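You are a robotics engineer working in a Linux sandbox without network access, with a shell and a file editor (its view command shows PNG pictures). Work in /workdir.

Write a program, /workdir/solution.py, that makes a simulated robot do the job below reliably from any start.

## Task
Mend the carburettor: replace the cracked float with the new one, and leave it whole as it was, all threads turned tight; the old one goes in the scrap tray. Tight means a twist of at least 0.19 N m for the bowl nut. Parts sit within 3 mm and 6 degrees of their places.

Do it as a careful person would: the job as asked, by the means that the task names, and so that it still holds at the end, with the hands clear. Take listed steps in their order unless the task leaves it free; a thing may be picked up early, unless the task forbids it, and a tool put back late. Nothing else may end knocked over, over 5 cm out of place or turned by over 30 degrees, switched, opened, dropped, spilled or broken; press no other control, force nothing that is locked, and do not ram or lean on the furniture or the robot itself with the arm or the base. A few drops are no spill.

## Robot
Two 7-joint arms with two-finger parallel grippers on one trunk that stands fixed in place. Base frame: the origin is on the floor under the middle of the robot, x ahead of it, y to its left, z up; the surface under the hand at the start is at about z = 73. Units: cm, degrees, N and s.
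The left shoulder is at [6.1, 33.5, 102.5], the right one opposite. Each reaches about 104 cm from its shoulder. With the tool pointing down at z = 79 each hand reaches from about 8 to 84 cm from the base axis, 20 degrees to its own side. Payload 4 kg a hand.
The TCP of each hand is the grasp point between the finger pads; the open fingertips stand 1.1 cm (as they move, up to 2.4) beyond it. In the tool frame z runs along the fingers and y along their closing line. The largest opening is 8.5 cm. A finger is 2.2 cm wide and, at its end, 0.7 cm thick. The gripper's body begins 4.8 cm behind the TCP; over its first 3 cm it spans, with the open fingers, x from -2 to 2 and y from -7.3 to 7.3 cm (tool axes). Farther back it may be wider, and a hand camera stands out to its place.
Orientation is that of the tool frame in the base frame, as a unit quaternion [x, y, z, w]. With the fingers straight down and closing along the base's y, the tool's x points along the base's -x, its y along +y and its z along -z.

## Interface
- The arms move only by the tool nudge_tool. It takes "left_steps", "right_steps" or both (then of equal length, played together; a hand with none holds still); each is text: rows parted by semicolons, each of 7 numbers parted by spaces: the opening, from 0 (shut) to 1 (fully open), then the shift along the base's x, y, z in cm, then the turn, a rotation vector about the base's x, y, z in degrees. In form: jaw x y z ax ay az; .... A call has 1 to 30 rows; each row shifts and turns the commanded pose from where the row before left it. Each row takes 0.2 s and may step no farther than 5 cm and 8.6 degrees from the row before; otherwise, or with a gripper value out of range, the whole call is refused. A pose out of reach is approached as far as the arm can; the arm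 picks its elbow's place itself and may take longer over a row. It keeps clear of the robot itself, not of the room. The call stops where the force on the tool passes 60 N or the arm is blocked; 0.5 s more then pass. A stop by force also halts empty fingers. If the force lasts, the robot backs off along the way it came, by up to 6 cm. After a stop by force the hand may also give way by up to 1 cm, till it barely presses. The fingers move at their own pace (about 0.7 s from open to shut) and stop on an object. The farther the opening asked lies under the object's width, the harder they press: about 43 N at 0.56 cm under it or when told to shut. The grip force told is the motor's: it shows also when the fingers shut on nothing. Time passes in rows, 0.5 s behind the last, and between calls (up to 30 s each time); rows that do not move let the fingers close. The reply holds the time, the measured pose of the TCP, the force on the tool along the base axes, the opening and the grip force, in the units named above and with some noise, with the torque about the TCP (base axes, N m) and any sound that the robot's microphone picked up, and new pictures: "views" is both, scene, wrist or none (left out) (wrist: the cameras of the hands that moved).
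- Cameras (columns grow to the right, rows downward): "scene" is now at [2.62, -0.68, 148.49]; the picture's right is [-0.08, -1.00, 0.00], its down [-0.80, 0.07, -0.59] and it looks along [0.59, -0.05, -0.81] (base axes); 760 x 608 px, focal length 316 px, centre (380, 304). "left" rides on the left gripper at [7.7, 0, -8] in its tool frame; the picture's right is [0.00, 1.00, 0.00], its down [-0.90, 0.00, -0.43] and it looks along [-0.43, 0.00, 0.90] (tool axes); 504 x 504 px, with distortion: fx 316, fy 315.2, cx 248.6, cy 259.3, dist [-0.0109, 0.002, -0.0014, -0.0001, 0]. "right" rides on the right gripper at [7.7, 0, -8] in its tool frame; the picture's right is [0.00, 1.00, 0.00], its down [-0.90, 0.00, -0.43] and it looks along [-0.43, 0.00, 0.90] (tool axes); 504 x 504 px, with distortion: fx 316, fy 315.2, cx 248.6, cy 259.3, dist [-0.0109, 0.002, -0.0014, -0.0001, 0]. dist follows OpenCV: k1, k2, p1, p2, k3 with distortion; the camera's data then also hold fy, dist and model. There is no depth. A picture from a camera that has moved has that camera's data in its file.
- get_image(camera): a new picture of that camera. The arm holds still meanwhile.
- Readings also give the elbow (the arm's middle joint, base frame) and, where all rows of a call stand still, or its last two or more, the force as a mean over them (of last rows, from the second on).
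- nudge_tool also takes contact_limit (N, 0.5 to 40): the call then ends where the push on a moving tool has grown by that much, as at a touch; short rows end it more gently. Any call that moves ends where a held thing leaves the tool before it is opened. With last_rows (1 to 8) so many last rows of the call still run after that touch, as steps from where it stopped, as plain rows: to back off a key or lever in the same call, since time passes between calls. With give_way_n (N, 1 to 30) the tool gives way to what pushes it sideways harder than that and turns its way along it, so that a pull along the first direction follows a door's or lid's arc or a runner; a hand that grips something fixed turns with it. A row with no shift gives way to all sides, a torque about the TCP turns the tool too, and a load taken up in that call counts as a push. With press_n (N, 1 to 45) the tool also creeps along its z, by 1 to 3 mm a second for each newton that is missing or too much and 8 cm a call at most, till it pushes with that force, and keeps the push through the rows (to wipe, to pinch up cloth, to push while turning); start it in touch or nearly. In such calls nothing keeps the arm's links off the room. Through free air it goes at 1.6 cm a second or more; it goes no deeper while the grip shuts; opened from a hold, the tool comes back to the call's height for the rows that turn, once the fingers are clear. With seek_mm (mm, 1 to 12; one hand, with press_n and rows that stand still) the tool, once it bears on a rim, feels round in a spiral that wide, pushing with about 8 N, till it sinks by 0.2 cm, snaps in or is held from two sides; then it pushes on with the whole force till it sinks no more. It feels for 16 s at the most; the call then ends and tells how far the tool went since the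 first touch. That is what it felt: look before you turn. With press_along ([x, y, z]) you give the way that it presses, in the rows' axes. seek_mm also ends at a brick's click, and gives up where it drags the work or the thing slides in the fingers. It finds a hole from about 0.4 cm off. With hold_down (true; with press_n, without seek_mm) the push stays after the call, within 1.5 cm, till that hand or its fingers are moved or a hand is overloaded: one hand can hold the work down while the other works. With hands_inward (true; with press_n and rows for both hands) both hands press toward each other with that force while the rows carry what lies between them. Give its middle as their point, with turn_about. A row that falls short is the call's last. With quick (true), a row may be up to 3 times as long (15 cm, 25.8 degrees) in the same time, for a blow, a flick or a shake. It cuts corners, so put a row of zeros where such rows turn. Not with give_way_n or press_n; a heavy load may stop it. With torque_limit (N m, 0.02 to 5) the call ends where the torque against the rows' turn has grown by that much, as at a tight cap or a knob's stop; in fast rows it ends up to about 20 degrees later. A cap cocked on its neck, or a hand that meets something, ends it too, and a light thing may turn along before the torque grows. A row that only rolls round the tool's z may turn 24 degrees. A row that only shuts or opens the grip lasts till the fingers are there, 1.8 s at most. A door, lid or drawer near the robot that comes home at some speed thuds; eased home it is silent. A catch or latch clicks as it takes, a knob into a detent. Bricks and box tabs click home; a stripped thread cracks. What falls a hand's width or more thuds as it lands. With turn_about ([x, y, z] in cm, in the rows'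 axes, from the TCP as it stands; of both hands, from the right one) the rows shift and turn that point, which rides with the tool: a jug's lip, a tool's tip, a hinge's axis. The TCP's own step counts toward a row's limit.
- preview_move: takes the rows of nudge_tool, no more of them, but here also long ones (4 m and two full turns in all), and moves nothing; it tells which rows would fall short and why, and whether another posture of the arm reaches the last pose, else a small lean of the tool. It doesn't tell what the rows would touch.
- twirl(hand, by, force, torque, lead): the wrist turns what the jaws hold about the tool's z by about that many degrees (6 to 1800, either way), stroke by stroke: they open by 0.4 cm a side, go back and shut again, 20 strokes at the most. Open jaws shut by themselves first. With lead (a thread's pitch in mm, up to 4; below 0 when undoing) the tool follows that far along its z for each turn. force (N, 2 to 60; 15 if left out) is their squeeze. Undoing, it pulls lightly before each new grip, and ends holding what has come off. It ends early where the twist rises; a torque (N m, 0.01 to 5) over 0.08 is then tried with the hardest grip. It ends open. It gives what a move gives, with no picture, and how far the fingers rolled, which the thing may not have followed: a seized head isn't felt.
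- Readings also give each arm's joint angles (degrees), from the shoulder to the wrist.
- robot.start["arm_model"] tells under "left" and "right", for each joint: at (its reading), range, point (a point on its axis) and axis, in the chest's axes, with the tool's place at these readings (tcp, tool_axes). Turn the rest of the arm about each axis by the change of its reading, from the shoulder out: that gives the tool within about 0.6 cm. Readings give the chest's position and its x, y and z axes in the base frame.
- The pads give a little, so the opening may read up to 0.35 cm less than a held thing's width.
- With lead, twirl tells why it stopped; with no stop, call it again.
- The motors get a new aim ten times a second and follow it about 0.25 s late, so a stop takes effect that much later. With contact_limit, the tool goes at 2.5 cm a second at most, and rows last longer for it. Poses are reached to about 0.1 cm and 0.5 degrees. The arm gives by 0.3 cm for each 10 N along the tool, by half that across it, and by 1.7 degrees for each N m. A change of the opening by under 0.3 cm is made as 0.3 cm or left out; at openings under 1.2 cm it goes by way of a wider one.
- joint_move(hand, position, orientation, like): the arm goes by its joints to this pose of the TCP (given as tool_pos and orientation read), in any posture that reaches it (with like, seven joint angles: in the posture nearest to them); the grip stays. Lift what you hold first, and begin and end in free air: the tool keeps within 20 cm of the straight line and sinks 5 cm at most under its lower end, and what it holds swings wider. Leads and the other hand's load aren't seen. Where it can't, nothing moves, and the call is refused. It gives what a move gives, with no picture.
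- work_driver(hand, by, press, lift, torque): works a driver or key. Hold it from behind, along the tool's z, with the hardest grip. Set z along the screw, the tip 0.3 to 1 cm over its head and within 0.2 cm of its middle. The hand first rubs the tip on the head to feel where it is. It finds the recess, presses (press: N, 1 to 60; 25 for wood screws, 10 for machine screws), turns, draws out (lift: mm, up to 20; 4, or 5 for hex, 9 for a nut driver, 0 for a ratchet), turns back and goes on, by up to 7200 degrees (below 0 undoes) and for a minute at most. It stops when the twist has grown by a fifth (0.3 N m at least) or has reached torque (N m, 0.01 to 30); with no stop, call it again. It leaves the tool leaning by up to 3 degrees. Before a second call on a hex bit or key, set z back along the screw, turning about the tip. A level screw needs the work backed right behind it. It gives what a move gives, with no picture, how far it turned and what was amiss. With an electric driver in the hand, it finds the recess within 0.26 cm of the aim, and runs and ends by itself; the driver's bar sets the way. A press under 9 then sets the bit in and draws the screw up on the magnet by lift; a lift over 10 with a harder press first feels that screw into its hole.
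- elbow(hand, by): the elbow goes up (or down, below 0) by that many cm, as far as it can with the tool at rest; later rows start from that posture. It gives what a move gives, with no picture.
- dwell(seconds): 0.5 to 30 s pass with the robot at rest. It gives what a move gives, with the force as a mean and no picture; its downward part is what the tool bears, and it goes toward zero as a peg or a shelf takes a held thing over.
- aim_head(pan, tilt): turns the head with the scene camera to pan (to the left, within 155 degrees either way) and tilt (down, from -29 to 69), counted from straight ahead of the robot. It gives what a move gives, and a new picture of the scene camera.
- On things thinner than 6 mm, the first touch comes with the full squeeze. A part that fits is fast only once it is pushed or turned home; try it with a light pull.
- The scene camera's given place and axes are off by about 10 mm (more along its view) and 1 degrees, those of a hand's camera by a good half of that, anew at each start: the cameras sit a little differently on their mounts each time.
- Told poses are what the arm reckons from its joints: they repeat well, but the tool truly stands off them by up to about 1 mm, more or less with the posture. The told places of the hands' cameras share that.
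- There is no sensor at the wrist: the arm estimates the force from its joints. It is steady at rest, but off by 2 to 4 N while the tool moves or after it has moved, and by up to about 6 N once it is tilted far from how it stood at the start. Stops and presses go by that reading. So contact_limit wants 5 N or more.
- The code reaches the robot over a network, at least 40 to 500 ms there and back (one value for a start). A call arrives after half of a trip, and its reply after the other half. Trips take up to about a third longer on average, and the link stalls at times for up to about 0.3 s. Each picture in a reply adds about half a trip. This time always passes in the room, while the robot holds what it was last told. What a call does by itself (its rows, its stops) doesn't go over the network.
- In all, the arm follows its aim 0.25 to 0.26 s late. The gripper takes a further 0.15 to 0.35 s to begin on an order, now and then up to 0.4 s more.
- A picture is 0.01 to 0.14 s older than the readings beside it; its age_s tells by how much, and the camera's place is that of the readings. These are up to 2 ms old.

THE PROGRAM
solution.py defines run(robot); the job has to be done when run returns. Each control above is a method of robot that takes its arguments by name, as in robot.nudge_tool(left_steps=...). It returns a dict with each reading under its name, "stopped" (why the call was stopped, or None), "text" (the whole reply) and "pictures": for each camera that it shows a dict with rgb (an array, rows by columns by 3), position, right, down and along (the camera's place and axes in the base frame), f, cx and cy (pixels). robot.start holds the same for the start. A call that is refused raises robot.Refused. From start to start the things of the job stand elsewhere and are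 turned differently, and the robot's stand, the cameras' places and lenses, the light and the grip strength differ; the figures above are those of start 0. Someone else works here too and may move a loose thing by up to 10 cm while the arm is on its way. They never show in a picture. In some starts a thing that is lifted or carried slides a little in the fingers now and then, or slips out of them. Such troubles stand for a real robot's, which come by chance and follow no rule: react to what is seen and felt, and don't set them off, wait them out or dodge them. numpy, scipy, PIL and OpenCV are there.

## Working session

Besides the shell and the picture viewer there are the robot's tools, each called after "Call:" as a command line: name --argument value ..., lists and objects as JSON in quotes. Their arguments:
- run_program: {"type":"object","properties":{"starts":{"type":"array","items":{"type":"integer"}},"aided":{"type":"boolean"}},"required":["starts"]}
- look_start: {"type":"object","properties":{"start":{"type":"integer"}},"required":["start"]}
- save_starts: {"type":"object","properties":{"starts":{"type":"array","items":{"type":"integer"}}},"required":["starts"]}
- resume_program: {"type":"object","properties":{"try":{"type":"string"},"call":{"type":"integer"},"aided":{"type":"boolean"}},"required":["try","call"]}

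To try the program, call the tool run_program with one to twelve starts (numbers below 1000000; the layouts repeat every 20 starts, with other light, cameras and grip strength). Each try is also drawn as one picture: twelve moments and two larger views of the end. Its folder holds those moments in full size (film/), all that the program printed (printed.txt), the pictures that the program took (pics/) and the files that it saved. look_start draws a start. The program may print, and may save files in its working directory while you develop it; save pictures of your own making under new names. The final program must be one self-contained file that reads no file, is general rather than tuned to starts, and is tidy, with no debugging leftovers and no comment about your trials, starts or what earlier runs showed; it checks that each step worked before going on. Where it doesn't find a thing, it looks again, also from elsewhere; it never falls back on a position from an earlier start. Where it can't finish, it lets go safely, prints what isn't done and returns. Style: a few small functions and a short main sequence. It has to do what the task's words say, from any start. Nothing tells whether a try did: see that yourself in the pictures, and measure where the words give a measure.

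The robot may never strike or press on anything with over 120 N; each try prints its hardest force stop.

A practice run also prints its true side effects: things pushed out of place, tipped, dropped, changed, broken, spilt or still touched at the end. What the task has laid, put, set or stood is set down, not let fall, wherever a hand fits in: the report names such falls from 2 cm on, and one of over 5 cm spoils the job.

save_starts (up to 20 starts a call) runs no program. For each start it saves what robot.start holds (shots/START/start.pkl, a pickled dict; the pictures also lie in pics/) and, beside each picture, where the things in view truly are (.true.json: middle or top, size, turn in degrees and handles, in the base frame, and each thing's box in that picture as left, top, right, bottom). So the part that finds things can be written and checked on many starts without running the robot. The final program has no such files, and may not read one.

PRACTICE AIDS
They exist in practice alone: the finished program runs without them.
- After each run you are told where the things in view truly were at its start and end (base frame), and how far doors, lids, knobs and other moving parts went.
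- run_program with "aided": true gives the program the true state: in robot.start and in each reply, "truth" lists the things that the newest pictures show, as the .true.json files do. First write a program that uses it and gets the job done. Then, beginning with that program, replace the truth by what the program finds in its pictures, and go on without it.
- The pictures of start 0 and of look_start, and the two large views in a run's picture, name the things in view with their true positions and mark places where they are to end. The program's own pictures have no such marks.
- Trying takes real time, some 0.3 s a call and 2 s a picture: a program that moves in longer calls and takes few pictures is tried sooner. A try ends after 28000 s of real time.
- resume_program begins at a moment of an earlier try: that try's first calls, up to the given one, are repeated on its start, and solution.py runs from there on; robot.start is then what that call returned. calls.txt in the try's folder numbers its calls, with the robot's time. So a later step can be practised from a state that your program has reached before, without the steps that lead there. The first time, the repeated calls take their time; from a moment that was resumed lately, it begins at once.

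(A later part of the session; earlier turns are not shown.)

```bash
cd /workdir && ls && ls dev runs && cat dev/build.sh && cat dev/p0_head.py dev/p1_vision.py
```

```text
dev
pics
runs
shots
solution.py
start0
dev:
base.py
build.sh
e1.py
ev.py
harness.py
mech.py
mont.py
motion.py
old
p0_head.py
p1_vision.py
p2_hand.py
p3_job.py
show.py
t1.py
t2.py
t3.py
t4.py
v.py
vision.py

runs:
002_start0
003_start0
004_start0
005_start0
006_start0
007_start0
008_start0
009_start0
010_start0
011_start0
012_start0
013_start1
013_start10
013_start18
013_start8
014_start1
014_start10
014_start18
015_start1
015_start10
015_start8
016_start1
016_start2
017_start1
017_start2
018_start1
018_start2
019_start1
019_start3
019_start4
019_start5
019_start6
019_start7
019_start8
019_start9
020_start9
021_start0
022_start0
#!/bin/bash
cd /workdir; cat dev/p0_head.py dev/p1_vision.py dev/p2_hand.py dev/p3_job.py "$@" > solution.py; python3 -m py_compile solution.py; rm -rf __pycache__; wc -l solution.py
"""Replace the carburettor's cracked float. Lengths are in cm, angles in degrees."""
from collections import namedtuple

import cv2
import numpy as np
from scipy.optimize import least_squares
from scipy.spatial.transform import Rotation

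# outline: (radius, height) about the middle; seat: height of the middle over the bench when fitted;
# tint: lowest and highest (log red/green, log blue/green), counted from the bench's colour.
Part = namedtuple("Part", "name outline hole seat tint reversible")
RING = ((1.85, -1.05), (2.0, -0.85), (2.0, 0.85), (1.85, 1.05))
NUT = Part("bowl nut", ((0.9, -0.7), (1.37, -0.42), (1.37, 0.7)), 0.44, 10.6, ((0.1, -4), (0.95, -0.03)), False)
BOWL = Part("float bowl", ((2.7, -2.2), (2.7, 1.7), (2.38, 2.2)), 0.47, 7.7, ((0.1, -0.1), (0.45, 0.3)), False)
BAFFLE = Part("jet baffle", ((1.14, -0.5), (1.14, 0.5)), 0.48, 8.9, ((0.12, -0.4), (0.5, 0.2)), True)
OLD = Part("cracked float", RING, 0.58, 7.15, ((0.36, -0.7), (1.1, 0.15)), True)
NEW = Part("new float", RING, 0.58, 7.15, ((0.1, -4), (0.95, -0.2)), True)
BENCH_TINT = ((-0.13, -0.13), (0.11, 0.11))
TRAY_TINT = ((1.15, -0.7), (4, 0.9))

STEM_TOP = 11.15    # over the bench
CLEAR = 17          # height of the TCP at which the empty hand passes over everything
HOVER = 4.5         # from where the hand takes a last look to where it grips
NUT_TRAVEL = 0.6    # from the start of the thread to the seat
TORQUE = 0.35       # N m
FAINT, LIKELY, SURE = 0.25, 0.35, 0.5    # scores of a match
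TRAY_FLOOR = 0.4
TRAY_RIM = 2.4
TRAY_AREA = 95
WIDEST = 8.5        # opening of the jaws
FINGER = 2.4        # from the TCP to the tips of shut fingers
REACH = 70.5        # from the shoulder to the wrist
CAMERA = np.array([7.7, 0.0, -8.0])
UP = np.array([0.0, 0.0, 1.0])
LEANS = np.arange(-55, 36, 5)
RANDOM = np.random.default_rng(0)

Place = namedtuple("Place", "centre axis score")
# offset: the part's middle in the tool frame; upright: the lean of the hand at which the part stands upright.
Grip = namedtuple("Grip", "yaw lean offset upright")


class Trouble(Exception):
    """The job cannot go on."""


class Retry(Exception):
    """This attempt at moving a part came to nothing."""


def unit(v):
    return v / (np.linalg.norm(v, axis=-1, keepdims=True) + 1e-9)


def apart(a, b):
    """Horizontal distance."""
    return np.linalg.norm((np.asarray(a)[..., :2] - np.asarray(b)[..., :2]), axis=-1)


def ring(radius, z=0.0, n=24):
    angle = np.arange(n) * 2 * np.pi / n
    return np.c_[radius * np.cos(angle), radius * np.sin(angle), np.full(n, z)]


def radius(part):
    return max(r for r, _ in part.outline)


def standing(part, axis=UP):
    """Height of the part's middle over its lowest point."""
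    up = np.clip(np.asarray(axis)[..., 2], -1, 1)
    return np.max([r * np.sqrt(1 - up ** 2) - h * up for r, h in part.outline], axis=0)


# ---------------------------------------------------------------- seeing

def log_colour(rgb):
    log = np.log(cv2.GaussianBlur(rgb.astype(np.float32), (0, 0), 0.7) + 6)
    red, green, blue = cv2.split(log)
    return cv2.merge([red - green, blue - green, 0.35 * log.mean(2)])


def sample(image, pixels):
    flat = pixels.reshape(len(pixels), -1, 2).astype(np.float32)
    return cv2.remap(image, flat, None, cv2.INTER_LINEAR).reshape(pixels.shape[:-1] + image.shape[2:])


class View:
    """A hand camera's picture. All views of one camera share mount, its error as a turn and a shift."""

    def __init__(self, picture, mount, bench_colour):
        self.mount = mount
        self.eye = np.array(picture["position"])
        self.axes = np.array([picture[key] for key in ("right", "down", "along")])
        self.focal = np.array([picture["f"], picture.get("fy", picture["f"])])
        self.middle = np.array([picture["cx"], picture["cy"]])
        self.dist = np.array(picture.get("dist", np.zeros(5)), float)
        self.image = log_colour(picture["rgb"]) - bench_colour

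    def mask(self, tint):
        return np.float32(((self.image[..., :2] > tint[0]) & (self.image[..., :2] < tint[1])).all(2))

    def project(self, points):
        turn = Rotation.from_rotvec(self.mount[:3]).as_matrix() @ self.axes
        x, y, z = np.moveaxis((points - self.eye) @ turn.T + self.mount[3:], -1, 0)
        x, y = x / np.maximum(z, 0.5), y / np.maximum(z, 0.5)
        k1, k2, p1, p2, k3 = self.dist
        r = np.minimum(x * x + y * y, 3)
        gain = 1 + r * (k1 + r * (k2 + r * k3))
        bent = [x * gain + 2 * p1 * x * y + p2 * (r + 2 * x * x), y * gain + p1 * (r + 2 * y * y) + 2 * p2 * x * y]
        return np.stack(bent, -1) * self.focal + self.middle


def placed(points, centres, axes):
    """Points given in a part's own axes, for each of its poses."""
    side = unit(np.cross(axes, [0.62, 0.35, 0.7]))
    return centres[:, None] + points @ np.stack([side, np.cross(axes, side), axes], 1)


def silhouettes(view, part, centres, axes, n=40):
    """For each pose, n evenly spaced pixels round the part's silhouette."""
    shell = view.project(placed(np.vstack([ring(r, h, 30) for r, h in part.outline]), centres, axes))
    farthest = (shell @ ring(1, n=30)[np.arange(31) % 30, :2].T).argmax(1)
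    corners = np.take_along_axis(shell, farthest[..., None], 1)
    way = np.cumsum(np.linalg.norm(np.diff(corners, axis=1, prepend=corners[:, :1]), axis=2) + 1e-4, 1)
    row = 2 * np.arange(len(centres))[:, None]
    way, steps = (row + way / way[:, -1:]).ravel(), row + (np.arange(n) + 0.5) / n
    return np.stack([np.interp(steps, way, corners[..., k].ravel()) for k in (0, 1)], -1)


def rim(view, mask, loop, gap, inward):
    """How well closed loops of pixels follow an edge of the picture that has the part's colour on one side."""
    along = unit(np.roll(loop, -1, 1) - np.roll(loop, 1, 1))
    outward = along @ [[0, -1], [1, 0]]
    outward *= np.sign((outward * (loop - loop.mean(1, keepdims=True))).sum((1, 2)))[:, None, None]

    def change(step):
        return np.linalg.norm(sample(view.image, loop + step) - sample(view.image, loop - step), axis=2)

    edge = np.maximum(change(gap * outward) - 0.5 * change(gap * along), 0) ** 1.5
    return (sample(mask, loop - inward * (gap + 1) * outward) * edge / (edge + 0.02)).mean(1)


def agreement(view, mask, part, centres, axes, slack):
    """From 0 to 1, how well the view shows the part in each pose, give or take slack."""
    sight = view.eye - centres
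    gap = np.maximum(1.2, slack * view.focal[0] / np.linalg.norm(sight, axis=1))[:, None, None]
    outline = silhouettes(view, part, centres, axes)
    middle = outline.mean(1, keepdims=True)
    filled = sample(mask, middle + 0.7 * (outline - middle)).mean(1)
    facing = (unit(sight) * axes).sum(1)
    end = axes if part is BOWL else axes * np.sign(facing)[:, None]
    hole = placed(ring(part.hole, part.outline[-1][1], 12), centres, end)
    share = 0.25 * np.clip(3 * np.abs(facing) - 0.6, 0, 1)
    edges = (1 - share) * rim(view, mask, outline, gap, 1) + share * rim(view, mask, view.project(hole), gap, -1)
    return edges * (0.5 + 0.5 * filled)


def match(views, part, centres, axes, slack, free=(1, 1, 1, 1)):
    """The pose that fits the views best, climbing from many guesses; free tells which of x, y, z and tilt may change."""
    masks = [view.mask(part.tint) for view in views]

    def score(centres, axes, slack):
        return np.mean([agreement(v, m, part, centres, axes, slack) for v, m in zip(views, masks)], 0)

    scores = score(centres, axes, slack)
    for slack, keep in zip(np.geomspace(slack, 0.03, 10), (96, 48, 32, 16, 12, 8, 6, 4, 2, 2)):
        best = np.argsort(-scores)[:keep]
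        noise = slack * RANDOM.normal(size=(len(best), 1200 // keep, 6)) * RANDOM.random((1, 1200 // keep, 1))
        noise[:, 0] = 0
        centres = (centres[best, None] + 1.5 * noise[..., :3] * free[:3]).reshape(-1, 3)
        axes = unit(axes[best, None] + 2 * noise[..., 3:] * free[3] / radius(part)).reshape(-1, 3)
        scores = score(centres, axes, slack)
        best = scores.reshape(len(best), -1).argmax(1) + np.arange(len(best)) * noise.shape[1]
        centres, axes, scores = centres[best], axes[best], scores[best]
    best = scores.argmax()
    return Place(centres[best], axes[best], scores[best])


def tinted(views, tint, points):
    """For each view and point, how much of the colour the view shows there."""
    return np.array([sample(view.mask(tint), view.project(points)) for view in views])


def scattered(centre, spread, n):
    return centre + RANDOM.uniform(-1, 1, (n, 3)) * spread


def likeliest(views, part, centres, axes, n=3000):
    """Those of the poses where the views show most of the part's colour."""
    body = np.vstack([ring(0.75 * radius(part), h, 4) for _, h in (part.outline[0], part.outline[-1])])
    share = tinted(views, part.tint, placed(body, centres, axes)).mean((0, 2))
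    best = np.argsort(-share - 0.2 * RANDOM.random(len(share)))[:n]
    return centres[best], axes[best]


def spot_nut(views, spot):
    """The nut on the whole carburettor, near the spot."""
    centres = scattered(spot + NUT.seat * UP, (16, 16, 2), 30000)
    return match(views, NUT, *likeliest(views, NUT, centres, np.tile(UP, (len(centres), 1))), 0.5, (1, 1, 1, 0))


def spot_part(views, spot, part, base, n=30000):
    """The part near the spot, lying any way up on the bench or caught on the carburettor."""
    tilted = unit(RANDOM.normal(size=(n, 3)))
    kinds = np.stack([np.tile(UP, (n, 1)), np.tile(-UP, (n, 1)), unit(tilted * [1, 1, 0]), tilted])
    axes = kinds[RANDOM.choice(4, n, p=(0.4, 0.1, 0.25, 0.25)), np.arange(n)]
    centres = scattered(spot, 13, n)
    centres[:, 2] = base[2] + standing(part, axes) + RANDOM.uniform(0, 0.6, n)
    if apart(spot, base) < 8:
        centres[:n // 5] = scattered(base + 7.5 * UP, (4, 4, 6), n // 5)
        centres[:n // 50] = scattered(base + (part.seat + 1) * UP, (0.3, 0.3, 1.5), n // 50)
    return match(views, part, *likeliest(views, part, centres, axes), 0.4)


def spot_tray(views, spot):
    """The middle of the tray's floor; the score is 1 where all views show the whole tray."""
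    cells = spot + np.dstack([*np.mgrid[-25:25:0.25, -25:25:0.25], np.full((200, 200), TRAY_RIM)])
    seen = 0
    for view in views:
        hull = np.zeros(view.image.shape[:2], np.uint8)
        blobs = cv2.findContours(np.uint8(view.mask(TRAY_TINT)), cv2.RETR_EXTERNAL, cv2.CHAIN_APPROX_SIMPLE)[0]
        if blobs:
            cv2.fillConvexPoly(hull, cv2.convexHull(max(blobs, key=cv2.contourArea)), 1)
        seen = seen + sample(hull, view.project(cells))
    inside = cells[seen == seen.max()]
    score = min(len(inside) / 16 / TRAY_AREA, 1) * seen.max() / len(views)
    return Place(inside.mean(0) - (TRAY_RIM - TRAY_FLOOR) * UP, UP, score ** 2)
```

```bash
cd /workdir && cat dev/p2_hand.py dev/p3_job.py
```

```text
# ---------------------------------------------------------------- moving

def attitude(yaw, lean):
    """Fingers down, leaning toward the yaw; the camera is on the side away from it."""
    return Rotation.from_euler("ZY", np.stack([yaw, 180 - np.asarray(lean)], -1), degrees=True)


class Hand:
    """One arm. A pose is x, y, z of the TCP, yaw and lean."""

    def __init__(self, robot, side):
        self.robot, self.side = robot, side
        self.sign = 1 if side == "left" else -1
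        self.shoulder = np.array([6.1, 33.5 * self.sign, 102.5])
        self.opening, self.held_width = WIDEST, 0
        self.mount, self.bench_colour = np.zeros(6), None
        self.read(robot.start)

    def read(self, reply):
        self.stopped = reply["stopped"] or ""
        self.tcp = np.array(reply[self.side + "_tool_pos"])
        self.turn = Rotation.from_quat(reply[self.side + "_orientation"])
        self.width = reply[self.side + "_gripper_width"]
        x, y, z = self.turn.as_matrix().T
        self.yaw, self.lean = np.degrees([np.arctan2(-y[0], y[1]), np.arctan2(-x[2], -z[2])])
        if self.held_width and (self.width < self.held_width - 0.6 or "left the tool" in self.stopped):
            self.held_width = 0
            raise Retry("it slipped out of the fingers")

    def play(self, rows, **options):
        """Rows of shift and turn, at the present opening."""
        text = "; ".join(" ".join(f"{v:.4f}" for v in (self.opening / WIDEST, *row)) for row in rows)
        self.read(self.robot.nudge_tool(**{self.side + "_steps": text}, **options))

    def bearing(self, point):
        return np.degrees(np.arctan2(point[1] - self.shoulder[1], point[0] - self.shoulder[0]))

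    def yaw_for(self, point, twist):
        """The wrist's range is a twist of about 20 to 300 from the arm's own direction."""
        return self.bearing(point) + self.sign * twist

    def unwound(self, point, yaw, lean):
        twist = (self.sign * (yaw - self.bearing(point)) + 20) % 360 - 20
        return np.array([*point, self.yaw_for(point, twist), lean])

    def move(self, point, yaw=None, lean=None, step=3.0, **options):
        """Go straight there; tell whether the hand arrived."""
        start = self.unwound(self.tcp, self.yaw, self.lean)
        goal = self.unwound(point, self.yaw if yaw is None else yaw, self.lean if lean is None else lean)
        n = int(max(np.linalg.norm((goal - start)[:3]) / step, np.hypot(*(goal - start)[3:]) / 7.5)) + 1
        path = np.linspace(start, goal, n + 1)
        turns = Rotation.concatenate([self.turn, attitude(path[1:, 3], path[1:, 4])])
        rows = np.c_[np.diff(path[:, :3], axis=0), (turns[1:] * turns[:-1].inv()).as_rotvec(degrees=True)]
        for first in range(0, n, 30):
            self.play(rows[first:first + 30], **options)
            if self.stopped:
                return False
        return np.linalg.norm(self.tcp - point) < 0.3 and (turns[-1] * self.turn.inv()).magnitude() < 0.04

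    def travel(self, point, yaw, lean, height):
        """Up to the height and across to over the point."""
        if self.tcp[2] < height - 0.5:
            self.move([*self.tcp[:2], height])
        return self.move([*point[:2], height], yaw, lean)

    def lower(self, z, step=0.15):
        """Down to z or to a touch."""
        self.move([*self.tcp[:2], z], step=step, contact_limit=6)

    def jaws(self, opening):
        if opening != self.opening:
            self.opening, self.held_width = min(opening, WIDEST), 0
            self.play(np.zeros((2, 6)))

    def roll(self, angle):
        n = int(abs(angle) / 18) + 1
        self.play([[0, 0, 0, 0, 0, angle / n]] * n)

    def is_fast(self):
        """Whether the gripped thing withstands a light pull."""
        before = self.tcp[2]
        self.play([[0, 0, 0.2, 0, 0, 0], [0] * 6, [0] * 6])
        risen = self.tcp[2] - before
        self.play([[0, 0, -0.2, 0, 0, 0]])
        return risen < 0.04

    def overreach(self, points, turns):
        """How far the wrist would have to go beyond its room."""
        wrists = points - 31 * turns.apply(UP)
        return np.maximum(np.linalg.norm(wrists - self.shoulder, axis=-1) - REACH, 0) + np.maximum(22 - wrists[..., 0], 0)

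    def within_reach(self, point):
        """The nearest point at that height which the hand reaches pointing down."""
        most = np.sqrt(REACH ** 2 - (point[2] + 31 - self.shoulder[2]) ** 2)
        return point - max(apart(point, self.shoulder) - most, 0) * unit((point - self.shoulder) * [1, 1, 0])

    def view(self):
        picture = self.robot.get_image(camera=self.side)["pictures"][self.side]
        if self.bench_colour is None:
            self.bench_colour = np.median(log_colour(picture["rgb"])[50:320, 100:400], (0, 1))
        return View(picture, self.mount, self.bench_colour)

    def look(self, spot, height, twists=(50, 170, 290)):
        """Views of the spot from several sides, with the TCP at that height."""
        self.jaws(WIDEST)
        views = []
        for twist in sorted(twists, reverse=self.sign * (self.yaw - self.bearing(self.tcp)) % 360 > 180):
            yaw = self.yaw_for(spot, twist)
            point = self.within_reach(np.array([*spot[:2], height]) + attitude(yaw, 0).apply([2, 0, 0]))
            self.travel(point, yaw, 0, height)
            views.append(self.view())
        return views

    def park(self):
        point = [32, 45 * self.sign, 108]
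        self.move(point, self.yaw_for(point, 40), 0)


# ---------------------------------------------------------------- planning grips

def hand_points(opening):
    """Points on the fingers, the gripper's body and its camera, in the tool frame."""
    half = opening / 2
    quarter = [(1.1, half + 0.5, 2), (1.1, half + 0.9, 0.3), (1.2, half + 1.8, -2), (2, 6.5, -4.8), (2, 1.5, -4.8), (4, 3, -9)]
    body = [(i * x, j * y, z) for x, y, z in quarter for i in (-1, 1) for j in (-1, 1)]
    return np.vstack([body, CAMERA + ring(2.4, 1.5, 4), CAMERA + ring(2.4, -1.5, 4)])


def crowding(views, base, tcps, turns, opening):
    """For each pose of the hand, how much of it is in the bench, the carburettor or room not seen to be empty."""
    points = tcps[:, None] + hand_points(opening) @ turns.inv().as_matrix()
    height = points[..., 2] - base[2]
    on_stem = (apart(tcps, base) < 3) & (tcps[:, 2] > base[2] + 7)
    top = np.where(on_stem, 5.6, STEM_TOP + 0.5)[:, None]
    inside = np.clip(np.minimum(3.4 - apart(points, base), top - height), 0, None) + np.clip(-height, 0, None)
    unseen = (1 - tinted(views, BENCH_TINT, points).max(0)) * (height < 12) * ~on_stem[:, None]
    return (10 * inside + unseen).sum(1)


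def attitudes(hand, point, leans):
    """All yaws with these leans, and a small cost for the less handy ones."""
    twists, leans = (a.ravel() for a in np.meshgrid(np.arange(30, 300, 10), leans))
    return hand.yaw_for(point, twists), leans, np.abs(twists - 180) / 200


def grip_offset(part, axis, leans):
    """Where in the tool frame the part's middle should be, for the fingers to stay clear of what it rests on."""
    sin, cos = np.sin(np.radians(leans)), np.cos(np.radians(leans))
    overlap = np.minimum((standing(part, axis) - 0.12 - (1.1 - np.abs(sin)) * np.abs(sin)) / cos, 0.7)
    return np.c_[sin, 0 * sin, np.interp(2 * radius(part), (2.8, 4, 5.4), (2.37, 2.25, 2.02)) - overlap]


def plan_grip(hand, base, views, part, place, daring):
    """The best grip across the part's round side; daring lets other grips have a turn."""
    yaws, leans, cost = attitudes(hand, place.centre, LEANS)
    turns, offsets = attitude(yaws, leans), grip_offset(part, place.axis, leans)
    tcps, axes = place.centre - turns.apply(offsets), turns.inv().apply(place.axis)
    uprights = np.degrees(np.arctan2(-axes[:, 0], -axes[:, 2]))
    if part.reversible:
        uprights = (uprights + 90) % 180 - 90
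    cost += np.abs(leans) / 8 + np.abs(uprights - uprights.clip(LEANS[0], LEANS[-1])) / 4 + 80 * axes[:, 1] ** 2
    for back in (0, HOVER):
        cost += crowding(views, base, tcps - back * turns.apply(UP), turns, 2 * radius(part) + 1.6)
    cost += 20 * hand.overreach(np.c_[tcps[:, :2], np.full(len(tcps), base[2] + CLEAR)], turns)
    best = np.argmin(cost + daring * RANDOM.random(len(cost)))
    return Grip(yaws[best], leans[best], offsets[best], uprights[best])


def plan_release(hand, base, views, part, grip, centre, play):
    """The hand's pose with the part at the centre, as near upright as may be, give or take play."""
    leans = np.clip(grip.upright + np.arange(-play, play + 1, 5), LEANS[0], LEANS[-1])
    yaws, leans, cost = attitudes(hand, centre, leans)
    turns = attitude(yaws, leans)
    tcps = centre - turns.apply(grip.offset)
    cost += np.abs(leans - grip.upright) + crowding(views, base, tcps + UP * 0.5, turns, 2 * radius(part) + 1)
    cost += 20 * hand.overreach(np.c_[tcps[:, :2], np.full(len(tcps), base[2] + CLEAR)], turns)
    best = np.argmin(cost)
    return tcps[best], yaws[best], leans[best]


# ---------------------------------------------------------------- the job

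def search(name, spots, look, judge):
    """Look at the spots in turn till judge is sure; give its best place and the views of it."""
    best = (Place(None, None, 0), None)
    for spot in spots:
        for _ in range(2):
            views = look(spot)
            place = judge(views, spot)
            if place.score > best[0].score:
                best = place, views
            if place.score < FAINT or apart(place.centre, spot) < 5:
                break
            spot = np.array([*place.centre[:2], spot[2]])
        if best[0].score > SURE:
            break
    if best[0].score < LIKELY:
        raise Trouble(f"the {name} was not found")
    return best


def round_about(middle, first):
    """The first spot, then a grid of spots round the middle, the nearest ones first."""
    grid = [middle + (x, y, 0) for x in (-17, 0, 15) for y in (-16, 0, 16)]
    return [np.array([*first[:2], middle[2]])] + sorted(grid, key=lambda spot: apart(spot, first))


def find_carburettor(hand):
    """Roughly where its stem meets the bench. The views face one way, so that the camera's error is the same in each."""
    def look(spot):
        return [view for y in (-6, 6) for view in hand.look(spot + (0, y, 0), spot[2] + 30, (180,))]

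    ahead = np.array([58.0, 0.0, 73.0])
    return search("carburettor", round_about(ahead, ahead), look, spot_nut)[0].centre - NUT.seat * UP


def calibrate(views, mount, nut, spread):
    """Correct the camera's mount and the nut's x and y till all views agree; tell whether they do."""
    free = (1, 1, spread > 1, 0)
    places = [match([view], NUT, scattered(nut, (spread, spread, 0), 900), np.tile(UP, (900, 1)), spread / 5, free) for view in views]
    pixels = [view.project(place.centre) for view, place in zip(views, places)]

    def errors(x):
        mount[:], nut[:2] = x[:6], x[6:]
        misses = [(view.project(nut) - p) * place.score for view, p, place in zip(views, pixels, places)]
        return np.r_[np.ravel(misses), x[:3] / 0.02, x[3:6] / 0.8]

    misses = errors(least_squares(errors, np.r_[mount, nut[:2]], loss="soft_l1").x)
    return np.median(np.abs(misses)) < 1.5 and np.median([place.score for place in places]) > SURE


class Job:
    def __init__(self, hand, base):
        self.hand, self.base = hand, base
        self.seen = {}

    def over(self, height):
        return self.base + height * UP

    def to_stem(self, height, opening, twist=180):
        """Fingers down on the stem's axis with the TCP at that height over the bench."""
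        hand = self.hand
        hand.jaws(opening)
        if apart(hand.tcp, self.base) > 1:
            hand.travel(self.base, hand.yaw_for(self.base, twist), 0, self.base[2] + CLEAR)
        if not any(hand.move(self.over(height), hand.yaw_for(self.base, twist), 0, step=1.5) for _ in range(2)):
            raise Trouble("the hand cannot get at the stem")

    def feel_nut(self):
        """The height of the nut's top."""
        self.to_stem(CLEAR, 0)
        self.hand.lower(self.base[2] + STEM_TOP - 0.5, step=0.1)
        if not self.hand.stopped:
            raise Trouble("the nut was not felt")
        top = self.hand.tcp[2] - FINGER
        self.hand.move(self.hand.tcp + 2 * UP)
        return top

    def look(self, spot):
        return self.hand.look(spot, self.base[2] + CLEAR)

    def measure(self):
        """Find the stem's axis, the bench's height and the camera's error from views of the nut and a touch."""
        hand, nut = self.hand, self.over(NUT.seat)
        views = hand.look(self.base - (6, 0, 0), self.base[2] + 26) + hand.look(self.base, self.base[2] + CLEAR, (30, 120, 210, 300))
        calibrate(views, hand.mount, nut, 2.5)
        self.base[:2] = nut[:2]
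        self.nut_top = self.feel_nut()
        nut[2] = self.nut_top - standing(NUT)
        if not (calibrate(views, hand.mount, nut, 1.5) and calibrate(views, hand.mount, nut, 0.3)):
            raise Trouble("the nut's place could not be measured")
        self.base = nut - NUT.seat * UP
        self.seen = {thing: self.base for thing in (NUT, BOWL, BAFFLE, OLD, NEW, "tray")}

    def find(self, part):
        """The part's place, made exact where it is level on the bench or on its seat, and the views of it."""
        place, views = search(part.name, round_about(self.base, self.seen[part]), self.look,
                              lambda views, spot: spot_part(views, spot, part, self.base))
        centre, axis, score = place
        self.seen[part] = centre
        if part.reversible and axis[2] < 0:
            axis = -axis
        if axis[2] > 0.97:
            levels = self.base[2] + np.array([standing(part), part.seat])
            level = levels[np.abs(levels - centre[2]).argmin()]
            axis, centre = UP, np.array([*centre[:2], level if abs(level - centre[2]) < 0.3 else centre[2]])
        return Place(centre, axis, score), views

    def find_tray(self):
        place, views = search("scrap tray", round_about(self.base, self.seen["tray"]), self.look, spot_tray)
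        self.seen["tray"] = place.centre
        return place.centre, views

    def find_room(self):
        """A clear spot of the bench in front of the carburettor."""
        for middle in ((-16, 0, 0), (-16, 12, 0), (-16, -12, 0)):
            views = self.look(self.base + middle)
            spots = scattered(self.base + middle, (8, 12, 0), 1500)
            patch = np.vstack([ring(r) for r in (0.7, 2, 3.2, 4.4, 5.6)])
            clear = tinted(views, BENCH_TINT, spots[:, None] + patch).max(0).min(1) > 0.5
            spots = spots[clear & (apart(spots, self.base) > 13)]
            if len(spots):
                return spots[np.argmin(apart(spots, self.base - (8, 0, 0)))], views
        raise Trouble("there is no clear spot on the bench")

    def take(self, part, place, grip):
        """Look once more from close by, then grip the part."""
        hand, turn, centre = self.hand, attitude(grip.yaw, grip.lean), place.centre
        hover = centre - turn.apply(grip.offset + HOVER * UP)
        hand.jaws(2 * radius(part) + 1.6)
        hand.travel(hover, grip.yaw, grip.lean, self.base[2] + CLEAR)
        if not hand.move(hover, grip.yaw, grip.lean, step=2):
            raise Retry("the hand did not get over it")
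        close = match([hand.view()], part, scattered(centre, (0.8, 0.8, 0), 300), np.tile(place.axis, (300, 1)), 0.2, (1, 1, 0, 0))
        if close.score > SURE:
            centre = close.centre
        elif apart(centre, self.base) > 8:
            raise Retry("it is no longer there")
        point = centre - turn.apply(grip.offset)
        hand.move(point - (HOVER - 1) * turn.apply(UP), grip.yaw, grip.lean)
        hand.move(point, grip.yaw, grip.lean, step=0.3, contact_limit=8)
        if np.linalg.norm(hand.tcp - point) > 0.5:
            raise Retry("something is in the fingers' way")
        hand.jaws(0)
        if abs(hand.width - 2 * radius(part)) > 0.45:
            raise Retry("the fingers did not close on it")
        hand.held_width = hand.width
        hand.move(hand.tcp - 1.5 * turn.apply(UP) * (apart(centre, self.base) > 2) + 0.5 * UP, step=0.7)

    def put(self, part, grip, goal, views):
        """Carry the held part over the goal for its middle and lower it; tell whether it got down."""
        hand, on_stem = self.hand, apart(goal, self.base) < 1
        point, yaw, lean = plan_release(hand, self.base, views, part, grip, goal, 0 if on_stem else 25)
        hanging = np.linalg.norm(grip.offset) + np.hypot(radius(part), standing(part))
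        if abs(grip.upright) < 1 and abs(grip.lean) < 1:
            hanging = max(grip.offset[2] + standing(part), FINGER)
        height = self.base[2] + STEM_TOP + 0.7 + hanging
        if not hand.travel(point, yaw, lean, height) and not hand.travel(point, yaw, lean, height):
            return False
        if not on_stem:
            hand.move(point + 5 * UP)
        hand.lower(point[2] - 0.6, step=0.15 if on_stem else 0.25)
        if on_stem and hand.tcp[2] > point[2] + 0.3:
            hand.play(np.zeros((2, 6)), press_n=8, seek_mm=4, press_along=[0, 0, -1])
        return hand.tcp[2] < point[2] + (0.55 if on_stem else 1.4)

    def let_go(self):
        hand = self.hand
        hand.jaws(max(hand.width, 2) + 1)
        hand.move([*hand.tcp[:2], max(hand.tcp[2], self.base[2] + CLEAR - 1)])

    def shift(self, part, place, views, target, daring):
        """One attempt to move the part to the target; from an awkward place it only goes to a clear spot.
        Tell whether it was set down at the target."""
        grip = plan_grip(self.hand, self.base, views, part, place, daring)
        handy = place.axis is UP and abs(grip.lean) <= 25 and not 0.5 < apart(place.centre, self.base) < 8
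        if handy and target == "stem":
            goal = self.over(part.seat + NUT_TRAVEL * (part is NUT))
        else:
            floor, views = self.find_tray() if handy and target == "tray" else self.find_room()
            goal = floor + standing(part) * UP
        try:
            self.take(part, place, grip)
            down = self.put(part, grip, goal, views)
            if not down:
                self.put(part, grip, place.centre, views)
        except Retry as reason:
            print(f"{part.name}: {reason}")
            down = False
        self.seen[part] = self.hand.tcp + self.hand.turn.apply(grip.offset)
        self.let_go()
        return down and (handy or target == "aside")

    def is_at(self, part, place, target):
        if target == "tray":
            floor, _ = self.find_tray()
            return apart(place.centre, floor) < 2.5 and place.centre[2] < floor[2] + standing(part) + 0.6
        seat = self.over(part.seat + NUT_TRAVEL * (part is NUT))
        return place.axis is UP and apart(place.centre, seat) < 0.4 and place.centre[2] < seat[2] + 0.45

    def bring(self, part, target):
        """Move the part "aside", onto the "stem" or into the "tray", and see that it is there."""
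        set_down = False
        for attempt in range(12):
            place, views = self.find(part)
            if set_down and self.is_at(part, place, target):
                return
            set_down = self.shift(part, place, views, target, attempt)
            if set_down and target == "aside":
                return
        raise Trouble(f"the {part.name} could not be brought to its place")

    def undo_nut(self):
        hand, loose = self.hand, 0
        for _ in range(24):
            self.to_stem(NUT.seat + 1.9, 4, 165 - 125 * hand.sign)
            hand.jaws(0)
            hand.roll(250)
            loose = 0 if hand.is_fast() else loose + 1
            hand.jaws(4)
            if loose == 2:
                return
            hand.roll(-250)
        raise Trouble("the nut does not come undone")

    def press_baffle(self):
        """Push the baffle home with the fingertips on both sides of the stem, and try it with a light pull."""
        hand, top = self.hand, BAFFLE.seat + standing(BAFFLE) + FINGER
        for extra in (0, 0.15, 0.25, 0.25):
            self.to_stem(top + 2.5, 1.4)
            hand.lower(self.base[2] + top - 0.5)
            hand.play(np.zeros((10, 6)), press_n=45)
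            hand.play([[0, 0, -extra / 2, 0, 0, 0]] * 2)
            hand.move(self.over(top + 1.5))
            self.to_stem(BAFFLE.seat + 2, 3.8)
            hand.jaws(0)
            fast = hand.width > radius(BAFFLE) and hand.is_fast()
            self.let_go()
            if fast:
                return
        raise Trouble("the baffle does not go home")

    def tighten_nut(self):
        """Run the nut down and turn it tight; tell whether it is tight and as low as it was."""
        hand = self.hand
        for _ in range(6):
            self.to_stem(NUT.seat + 2.2, 4, 165)
            hand.read(hand.robot.twirl(hand=hand.side, by=1080, force=30, lead=1, torque=TORQUE))
            if "torque asked for" in hand.stopped:
                self.let_go()
                if self.feel_nut() < self.nut_top + 0.1:
                    return True
        return False

    def fit_nut(self):
        for _ in range(3):
            self.bring(NUT, "stem")
            if self.tighten_nut():
                return
            self.undo_nut()
        raise Trouble("the nut does not turn tight")

    def mend(self):
        self.measure()
        self.undo_nut()
        for part in (NUT, BOWL, BAFFLE):
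            self.bring(part, "aside")
        self.bring(OLD, "tray")
        self.bring(NEW, "stem")
        self.bring(BAFFLE, "stem")
        self.press_baffle()
        self.bring(BOWL, "stem")
        self.fit_nut()


def run(robot):
    hand, other = Hand(robot, "left"), Hand(robot, "right")
    try:
        other.park()
        base = find_carburettor(hand)
        if base[1] < -2:
            hand.park()
            hand = other
            base = find_carburettor(hand)
        Job(hand, base).mend()
        print("The carburettor is mended.")
    except (Trouble, robot.Refused) as reason:
        print(f"Not done: {reason}.")
    hand.jaws(WIDEST)
    hand.move([*hand.tcp[:2], max(hand.tcp[2], 92)])
    hand.park()
```

```bash
cd /workdir && cat dev/harness.py dev/show.py dev/v.py dev/ev.py dev/mont.py
```

```text
# ---- dev logging only
import pickle, time
np.set_printoptions(precision=2, suppress=True, linewidth=200)
LOG=[]; OUT=open('dev.txt','w'); NOW=[0]
def say(*a): print('%4.0f'%NOW[0],*a,file=OUT,flush=True)
_run=run
class Spy:
    def __init__(s,r): s.r=r; s.start=r.start; s.Refused=r.Refused; s.last=None
    def __getattr__(s,n):
        def f(**k):
            rep=getattr(s.r,n)(**k); NOW[0]=rep.get('t',NOW[0])
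            if n=='get_image': s.last=rep
            else: s.rep=rep
            if rep.get('stopped') and 'contact' not in str(k): say('   stop',n,rep['stopped'][:110])
            if 'sound' in rep.get('text','') : say('   sound',[l for l in rep['text'].split('\n') if 'sound' in l])
            return rep
        return f
_view=Hand.view
def view(h):
    v=_view(h); r=h.robot.last; v.id=len(LOG); v.truth={t['name']:t for t in r.get('truth',[]) if 'centre' in t}
    LOG.append(dict(kind='view',pic=r['pictures'][h.side],mount=h.mount.copy(),ref=h.bench_colour,truth=v.truth)); return v
Hand.view=view
def true(views,name):
    return next((v.truth[name] for v in views[::-1] if name in v.truth),None)
def report(kind,views,name,pl,**k):
    t=true(views,name); LOG.append(dict(kind=kind,ids=[v.id for v in views],name=name,place=tuple(pl),truth=t,mount=views[0].mount.copy(),**k))
    say(kind,len(LOG)-1,name,'%.2f'%pl.score,pl.centre,'tilt %.0f'%np.degrees(np.arccos(np.clip(pl.axis[2],-1,1))),*(('err',pl.centre-t['centre'],t['tilt']) if t else ('unseen',)))
_part,_tray,_nut,_match=spot_part,spot_tray,spot_nut,match
def spot_part(views,spot,part,base,**k): pl=_part(views,spot,part,base,**k); report('part',views,part.name,pl,spot=spot,base=base.copy()); return pl
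def spot_tray(views,spot): pl=_tray(views,spot); report('tray',views,'scrap tray',pl,spot=spot); return pl
def spot_nut(views,spot): pl=_nut(views,spot); report('nut',views,'bowl nut',pl,spot=spot); return pl
def match(views,part,c,a,*k):
    pl=_match(views,part,c,a,*k)
    if len(c)==300: report('hover',views,part.name,pl)
    return pl
def traced(cls,name,after):
    f=getattr(cls,name)
    def g(s,*a,**k):
        r=f(s,*a,**k); after(s,r,*a); return r
    setattr(cls,name,g)
traced(Job,'measure',lambda s,r:(say('measure',s.hand.side,s.base,np.degrees(s.hand.mount[:3]),s.hand.mount[3:]),LOG.append(dict(kind='measure',base=s.base.copy()))))
traced(Job,'put',lambda s,r,part,grip,goal,views:say('put',part.name,r,'miss',s.hand.tcp+s.hand.turn.apply(grip.offset)-goal,'lean %.0f'%s.hand.lean))
traced(Job,'feel_nut',lambda s,r:say('nut top %.2f'%r))
_fast=Hand.is_fast
def is_fast(h):
    z=h.tcp[2]; p=h.play; seen=[]
    def play(*a,**k): p(*a,**k); seen.append(h.tcp[2]-z)
    h.play=play; r=_fast(h); del h.play; say('   pull %.2f'%seen[0],h.width,h.tcp); return r
Hand.is_fast=is_fast
_grip=plan_grip
def plan_grip(h,base,views,part,place,daring):
    g=_grip(h,base,views,part,place,daring); say('grip twist %.0f lean %.0f up %.0f'%(h.sign*(g.yaw-h.bearing(place.centre)),g.lean,g.upright),g.offset); return g
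_print=print
def print(*a,**k):
    if not k: say('PRINT',*a)
    _print(*a,**k)
def run(robot):
    try: (main if 'main' in globals() else _run)(Spy(robot))
    finally: pickle.dump(LOG,open('log.pkl','wb'))
import pickle,glob,time,sys
np.set_printoptions(precision=2,suppress=True,linewidth=200)
PARTS={p.name:p for p in (NUT,BOWL,BAFFLE,OLD,NEW)}
def draw(v,rgb,part,pl,size=230,g=.7,zoom=1.0):
    c,a=pl.centre[None],pl.axis[None]; px=silhouettes(v,part,c,a)[0]
    f=np.sign((v.eye-c[0])@a[0]); hp=v.project(placed(ring(part.hole,part.outline[-1][1],12),c,a*f))[0]
    m=(px.max(0)+px.min(0))/2; r=max(max(np.ptp(px,axis=0))*.8,30)*zoom
    k=size/(2*r); M=np.array([[k,0,size/2-k*m[0]],[0,k,size/2-k*m[1]]])
    im=cv2.warpAffine(((rgb/255.)**g*255).astype('uint8'),M,(size,size),flags=cv2.INTER_CUBIC)
    for p in np.vstack([px,hp]): cv2.circle(im,tuple(np.round(M@[*p,1]).astype(int)),1,(255,0,255),-1)
    cv2.putText(im,'%s %.2f'%(part.name[:7],pl.score),(3,14),0,.45,(255,255,255),1)
    return im
def show(tiles,cols=8,f='/tmp/m.png'):
    tiles=tiles+[tiles[0]*0]*(-len(tiles)%cols)
    cv2.imwrite(f,np.vstack([np.hstack(tiles[i:i+cols]) for i in range(0,len(tiles),cols)])[...,::-1])
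# usage: v.py run id id ... [r]  (r: rerun the matcher)
for f in ('p0_head','p1_vision','show'): exec(open(f'dev/{f}.py').read())
tiles=[]; rerun='r' in sys.argv; zoom=next((float(a[1:]) for a in sys.argv if a[0]=='z'),1.0)
for a in sys.argv[1:]:
    if '_start' in a: log=pickle.load(open(f'runs/{a}/log.pkl','rb')); continue
    if not a.isdigit(): continue
    e=log[int(a)]; V=[View(log[i]['pic'],e['mount'],log[i]['ref']) for i in e['ids']]; p=PARTS[e['name']]; pl=Place(*e['place'])
    if rerun and e['kind']=='part': pl=spot_part(V,e['spot'],p,e['base']); print(a,pl,e['truth'])
    tiles+=[draw(v,log[i]['pic']['rgb'],p,pl,zoom=zoom) for v,i in zip(V,e['ids'])]
show(tiles,6)
# offline: true score, error and best false score of spot_part on logged views
import os; os.environ['OMP_NUM_THREADS']=os.environ['OPENBLAS_NUM_THREADS']='1'
for f in ('p0_head','p1_vision','show'): exec(open(f'dev/{f}.py').read())
cv2.setNumThreads(1)
from multiprocessing import Pool
import collections
runs=[d for a in sys.argv[1:] if a[0].isdigit() for d in sorted(glob.glob(f'runs/{a}*'))]
_ag=agreement; BAN=[None]
def agreement(view,mask,part,c,a,s):
    r=_ag(view,mask,part,c,a,s)
    return r if BAN[0] is None else r*(np.linalg.norm(c-BAN[0],axis=1)>radius(part)+.8)
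def one(d):
    log=pickle.load(open(d+'/log.pkl','rb')); out=[]; seen=set()
    for k,e in enumerate(log):
        if e['kind']!='part' or not e['truth']: continue
        t=e['truth']; c=np.array(t['centre']); key=(e['name'],*np.round(c),*np.round(e['spot'][:2]/3))
        if key in seen: continue
        seen.add(key); V=[View(log[i]['pic'],e['mount'],log[i]['ref']) for i in e['ids']]; p=PARTS[e['name']]
        BAN[0]=None; pl=spot_part(V,e['spot'],p,e['base']); BAN[0]=c; fp=spot_part(V,e['spot'],p,e['base']) if 'nofp' not in sys.argv else Place(c,UP,0)
        tilt=np.degrees(np.arccos(pl.axis[2])); dt=abs(tilt-t['tilt'])
        if p.reversible: dt=min(dt,abs(180-tilt-t['tilt']))
        where='far' if apart(c,e['spot'])>7 else 'stem' if apart(c,e['base'])<.5 else 'carb' if apart(c,e['base'])<8 else 'bench'
        out.append((d[5:],k,p.name,where,pl.score,pl.centre-c,dt,fp.score,fp.centre-e['base'],t['tilt']))
    return out
with Pool(os.cpu_count()) as P: R=sum(P.map(one,runs,1),[])
G=collections.defaultdict(list)
for r in R: G[r[2],r[3]].append(r)
for k in sorted(G):
    g=G[k]; ok=[r for r in g if np.linalg.norm(r[5])<.6 and r[6]<20]
    q=lambda x:np.percentile(x,[0,50,100]) if len(x) else ''
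    print(k,len(ok),'/',len(g),'score',q([r[4] for r in ok]),'dz',q([r[5][2] for r in ok]),'dtilt',q([r[6] for r in ok])[1:],'false',q([r[7] for r in g])[1:])
for r in R:
    if r[3]!='far' and (np.linalg.norm(r[5])>=.6 or r[6]>=20): print('MISS',r[0],r[1],r[2],r[3],'%.2f'%r[4],r[5],'dt %.0f tilt %d'%(r[6],r[9]))
for r in sorted(R,key=lambda r:-r[7])[:5]: print('FALSE',r[0],r[1],r[2],'%.2f'%r[7],r[8])
import sys,glob
from PIL import Image
def mont(files,out,cols=3,scale=1.0,rot=0,crop=None):
    ims=[Image.open(f).convert('RGB') for f in files]
    if crop: ims=[i.crop(crop) for i in ims]
    ims=[i.rotate(rot).resize((int(i.width*scale),int(i.height*scale)),Image.LANCZOS) for i in ims]
    w=max(i.width for i in ims);h=max(i.height for i in ims)
    W=Image.new('RGB',(w*cols,h*((len(ims)+cols-1)//cols)))
    for k,i in enumerate(ims): W.paste(i,((k%cols)*w,(k//cols)*h))
    W.save(out)
if __name__=='__main__':
    mont(sys.argv[4:],'/tmp/m.png',int(sys.argv[1]),float(sys.argv[2]),int(sys.argv[3]))
```

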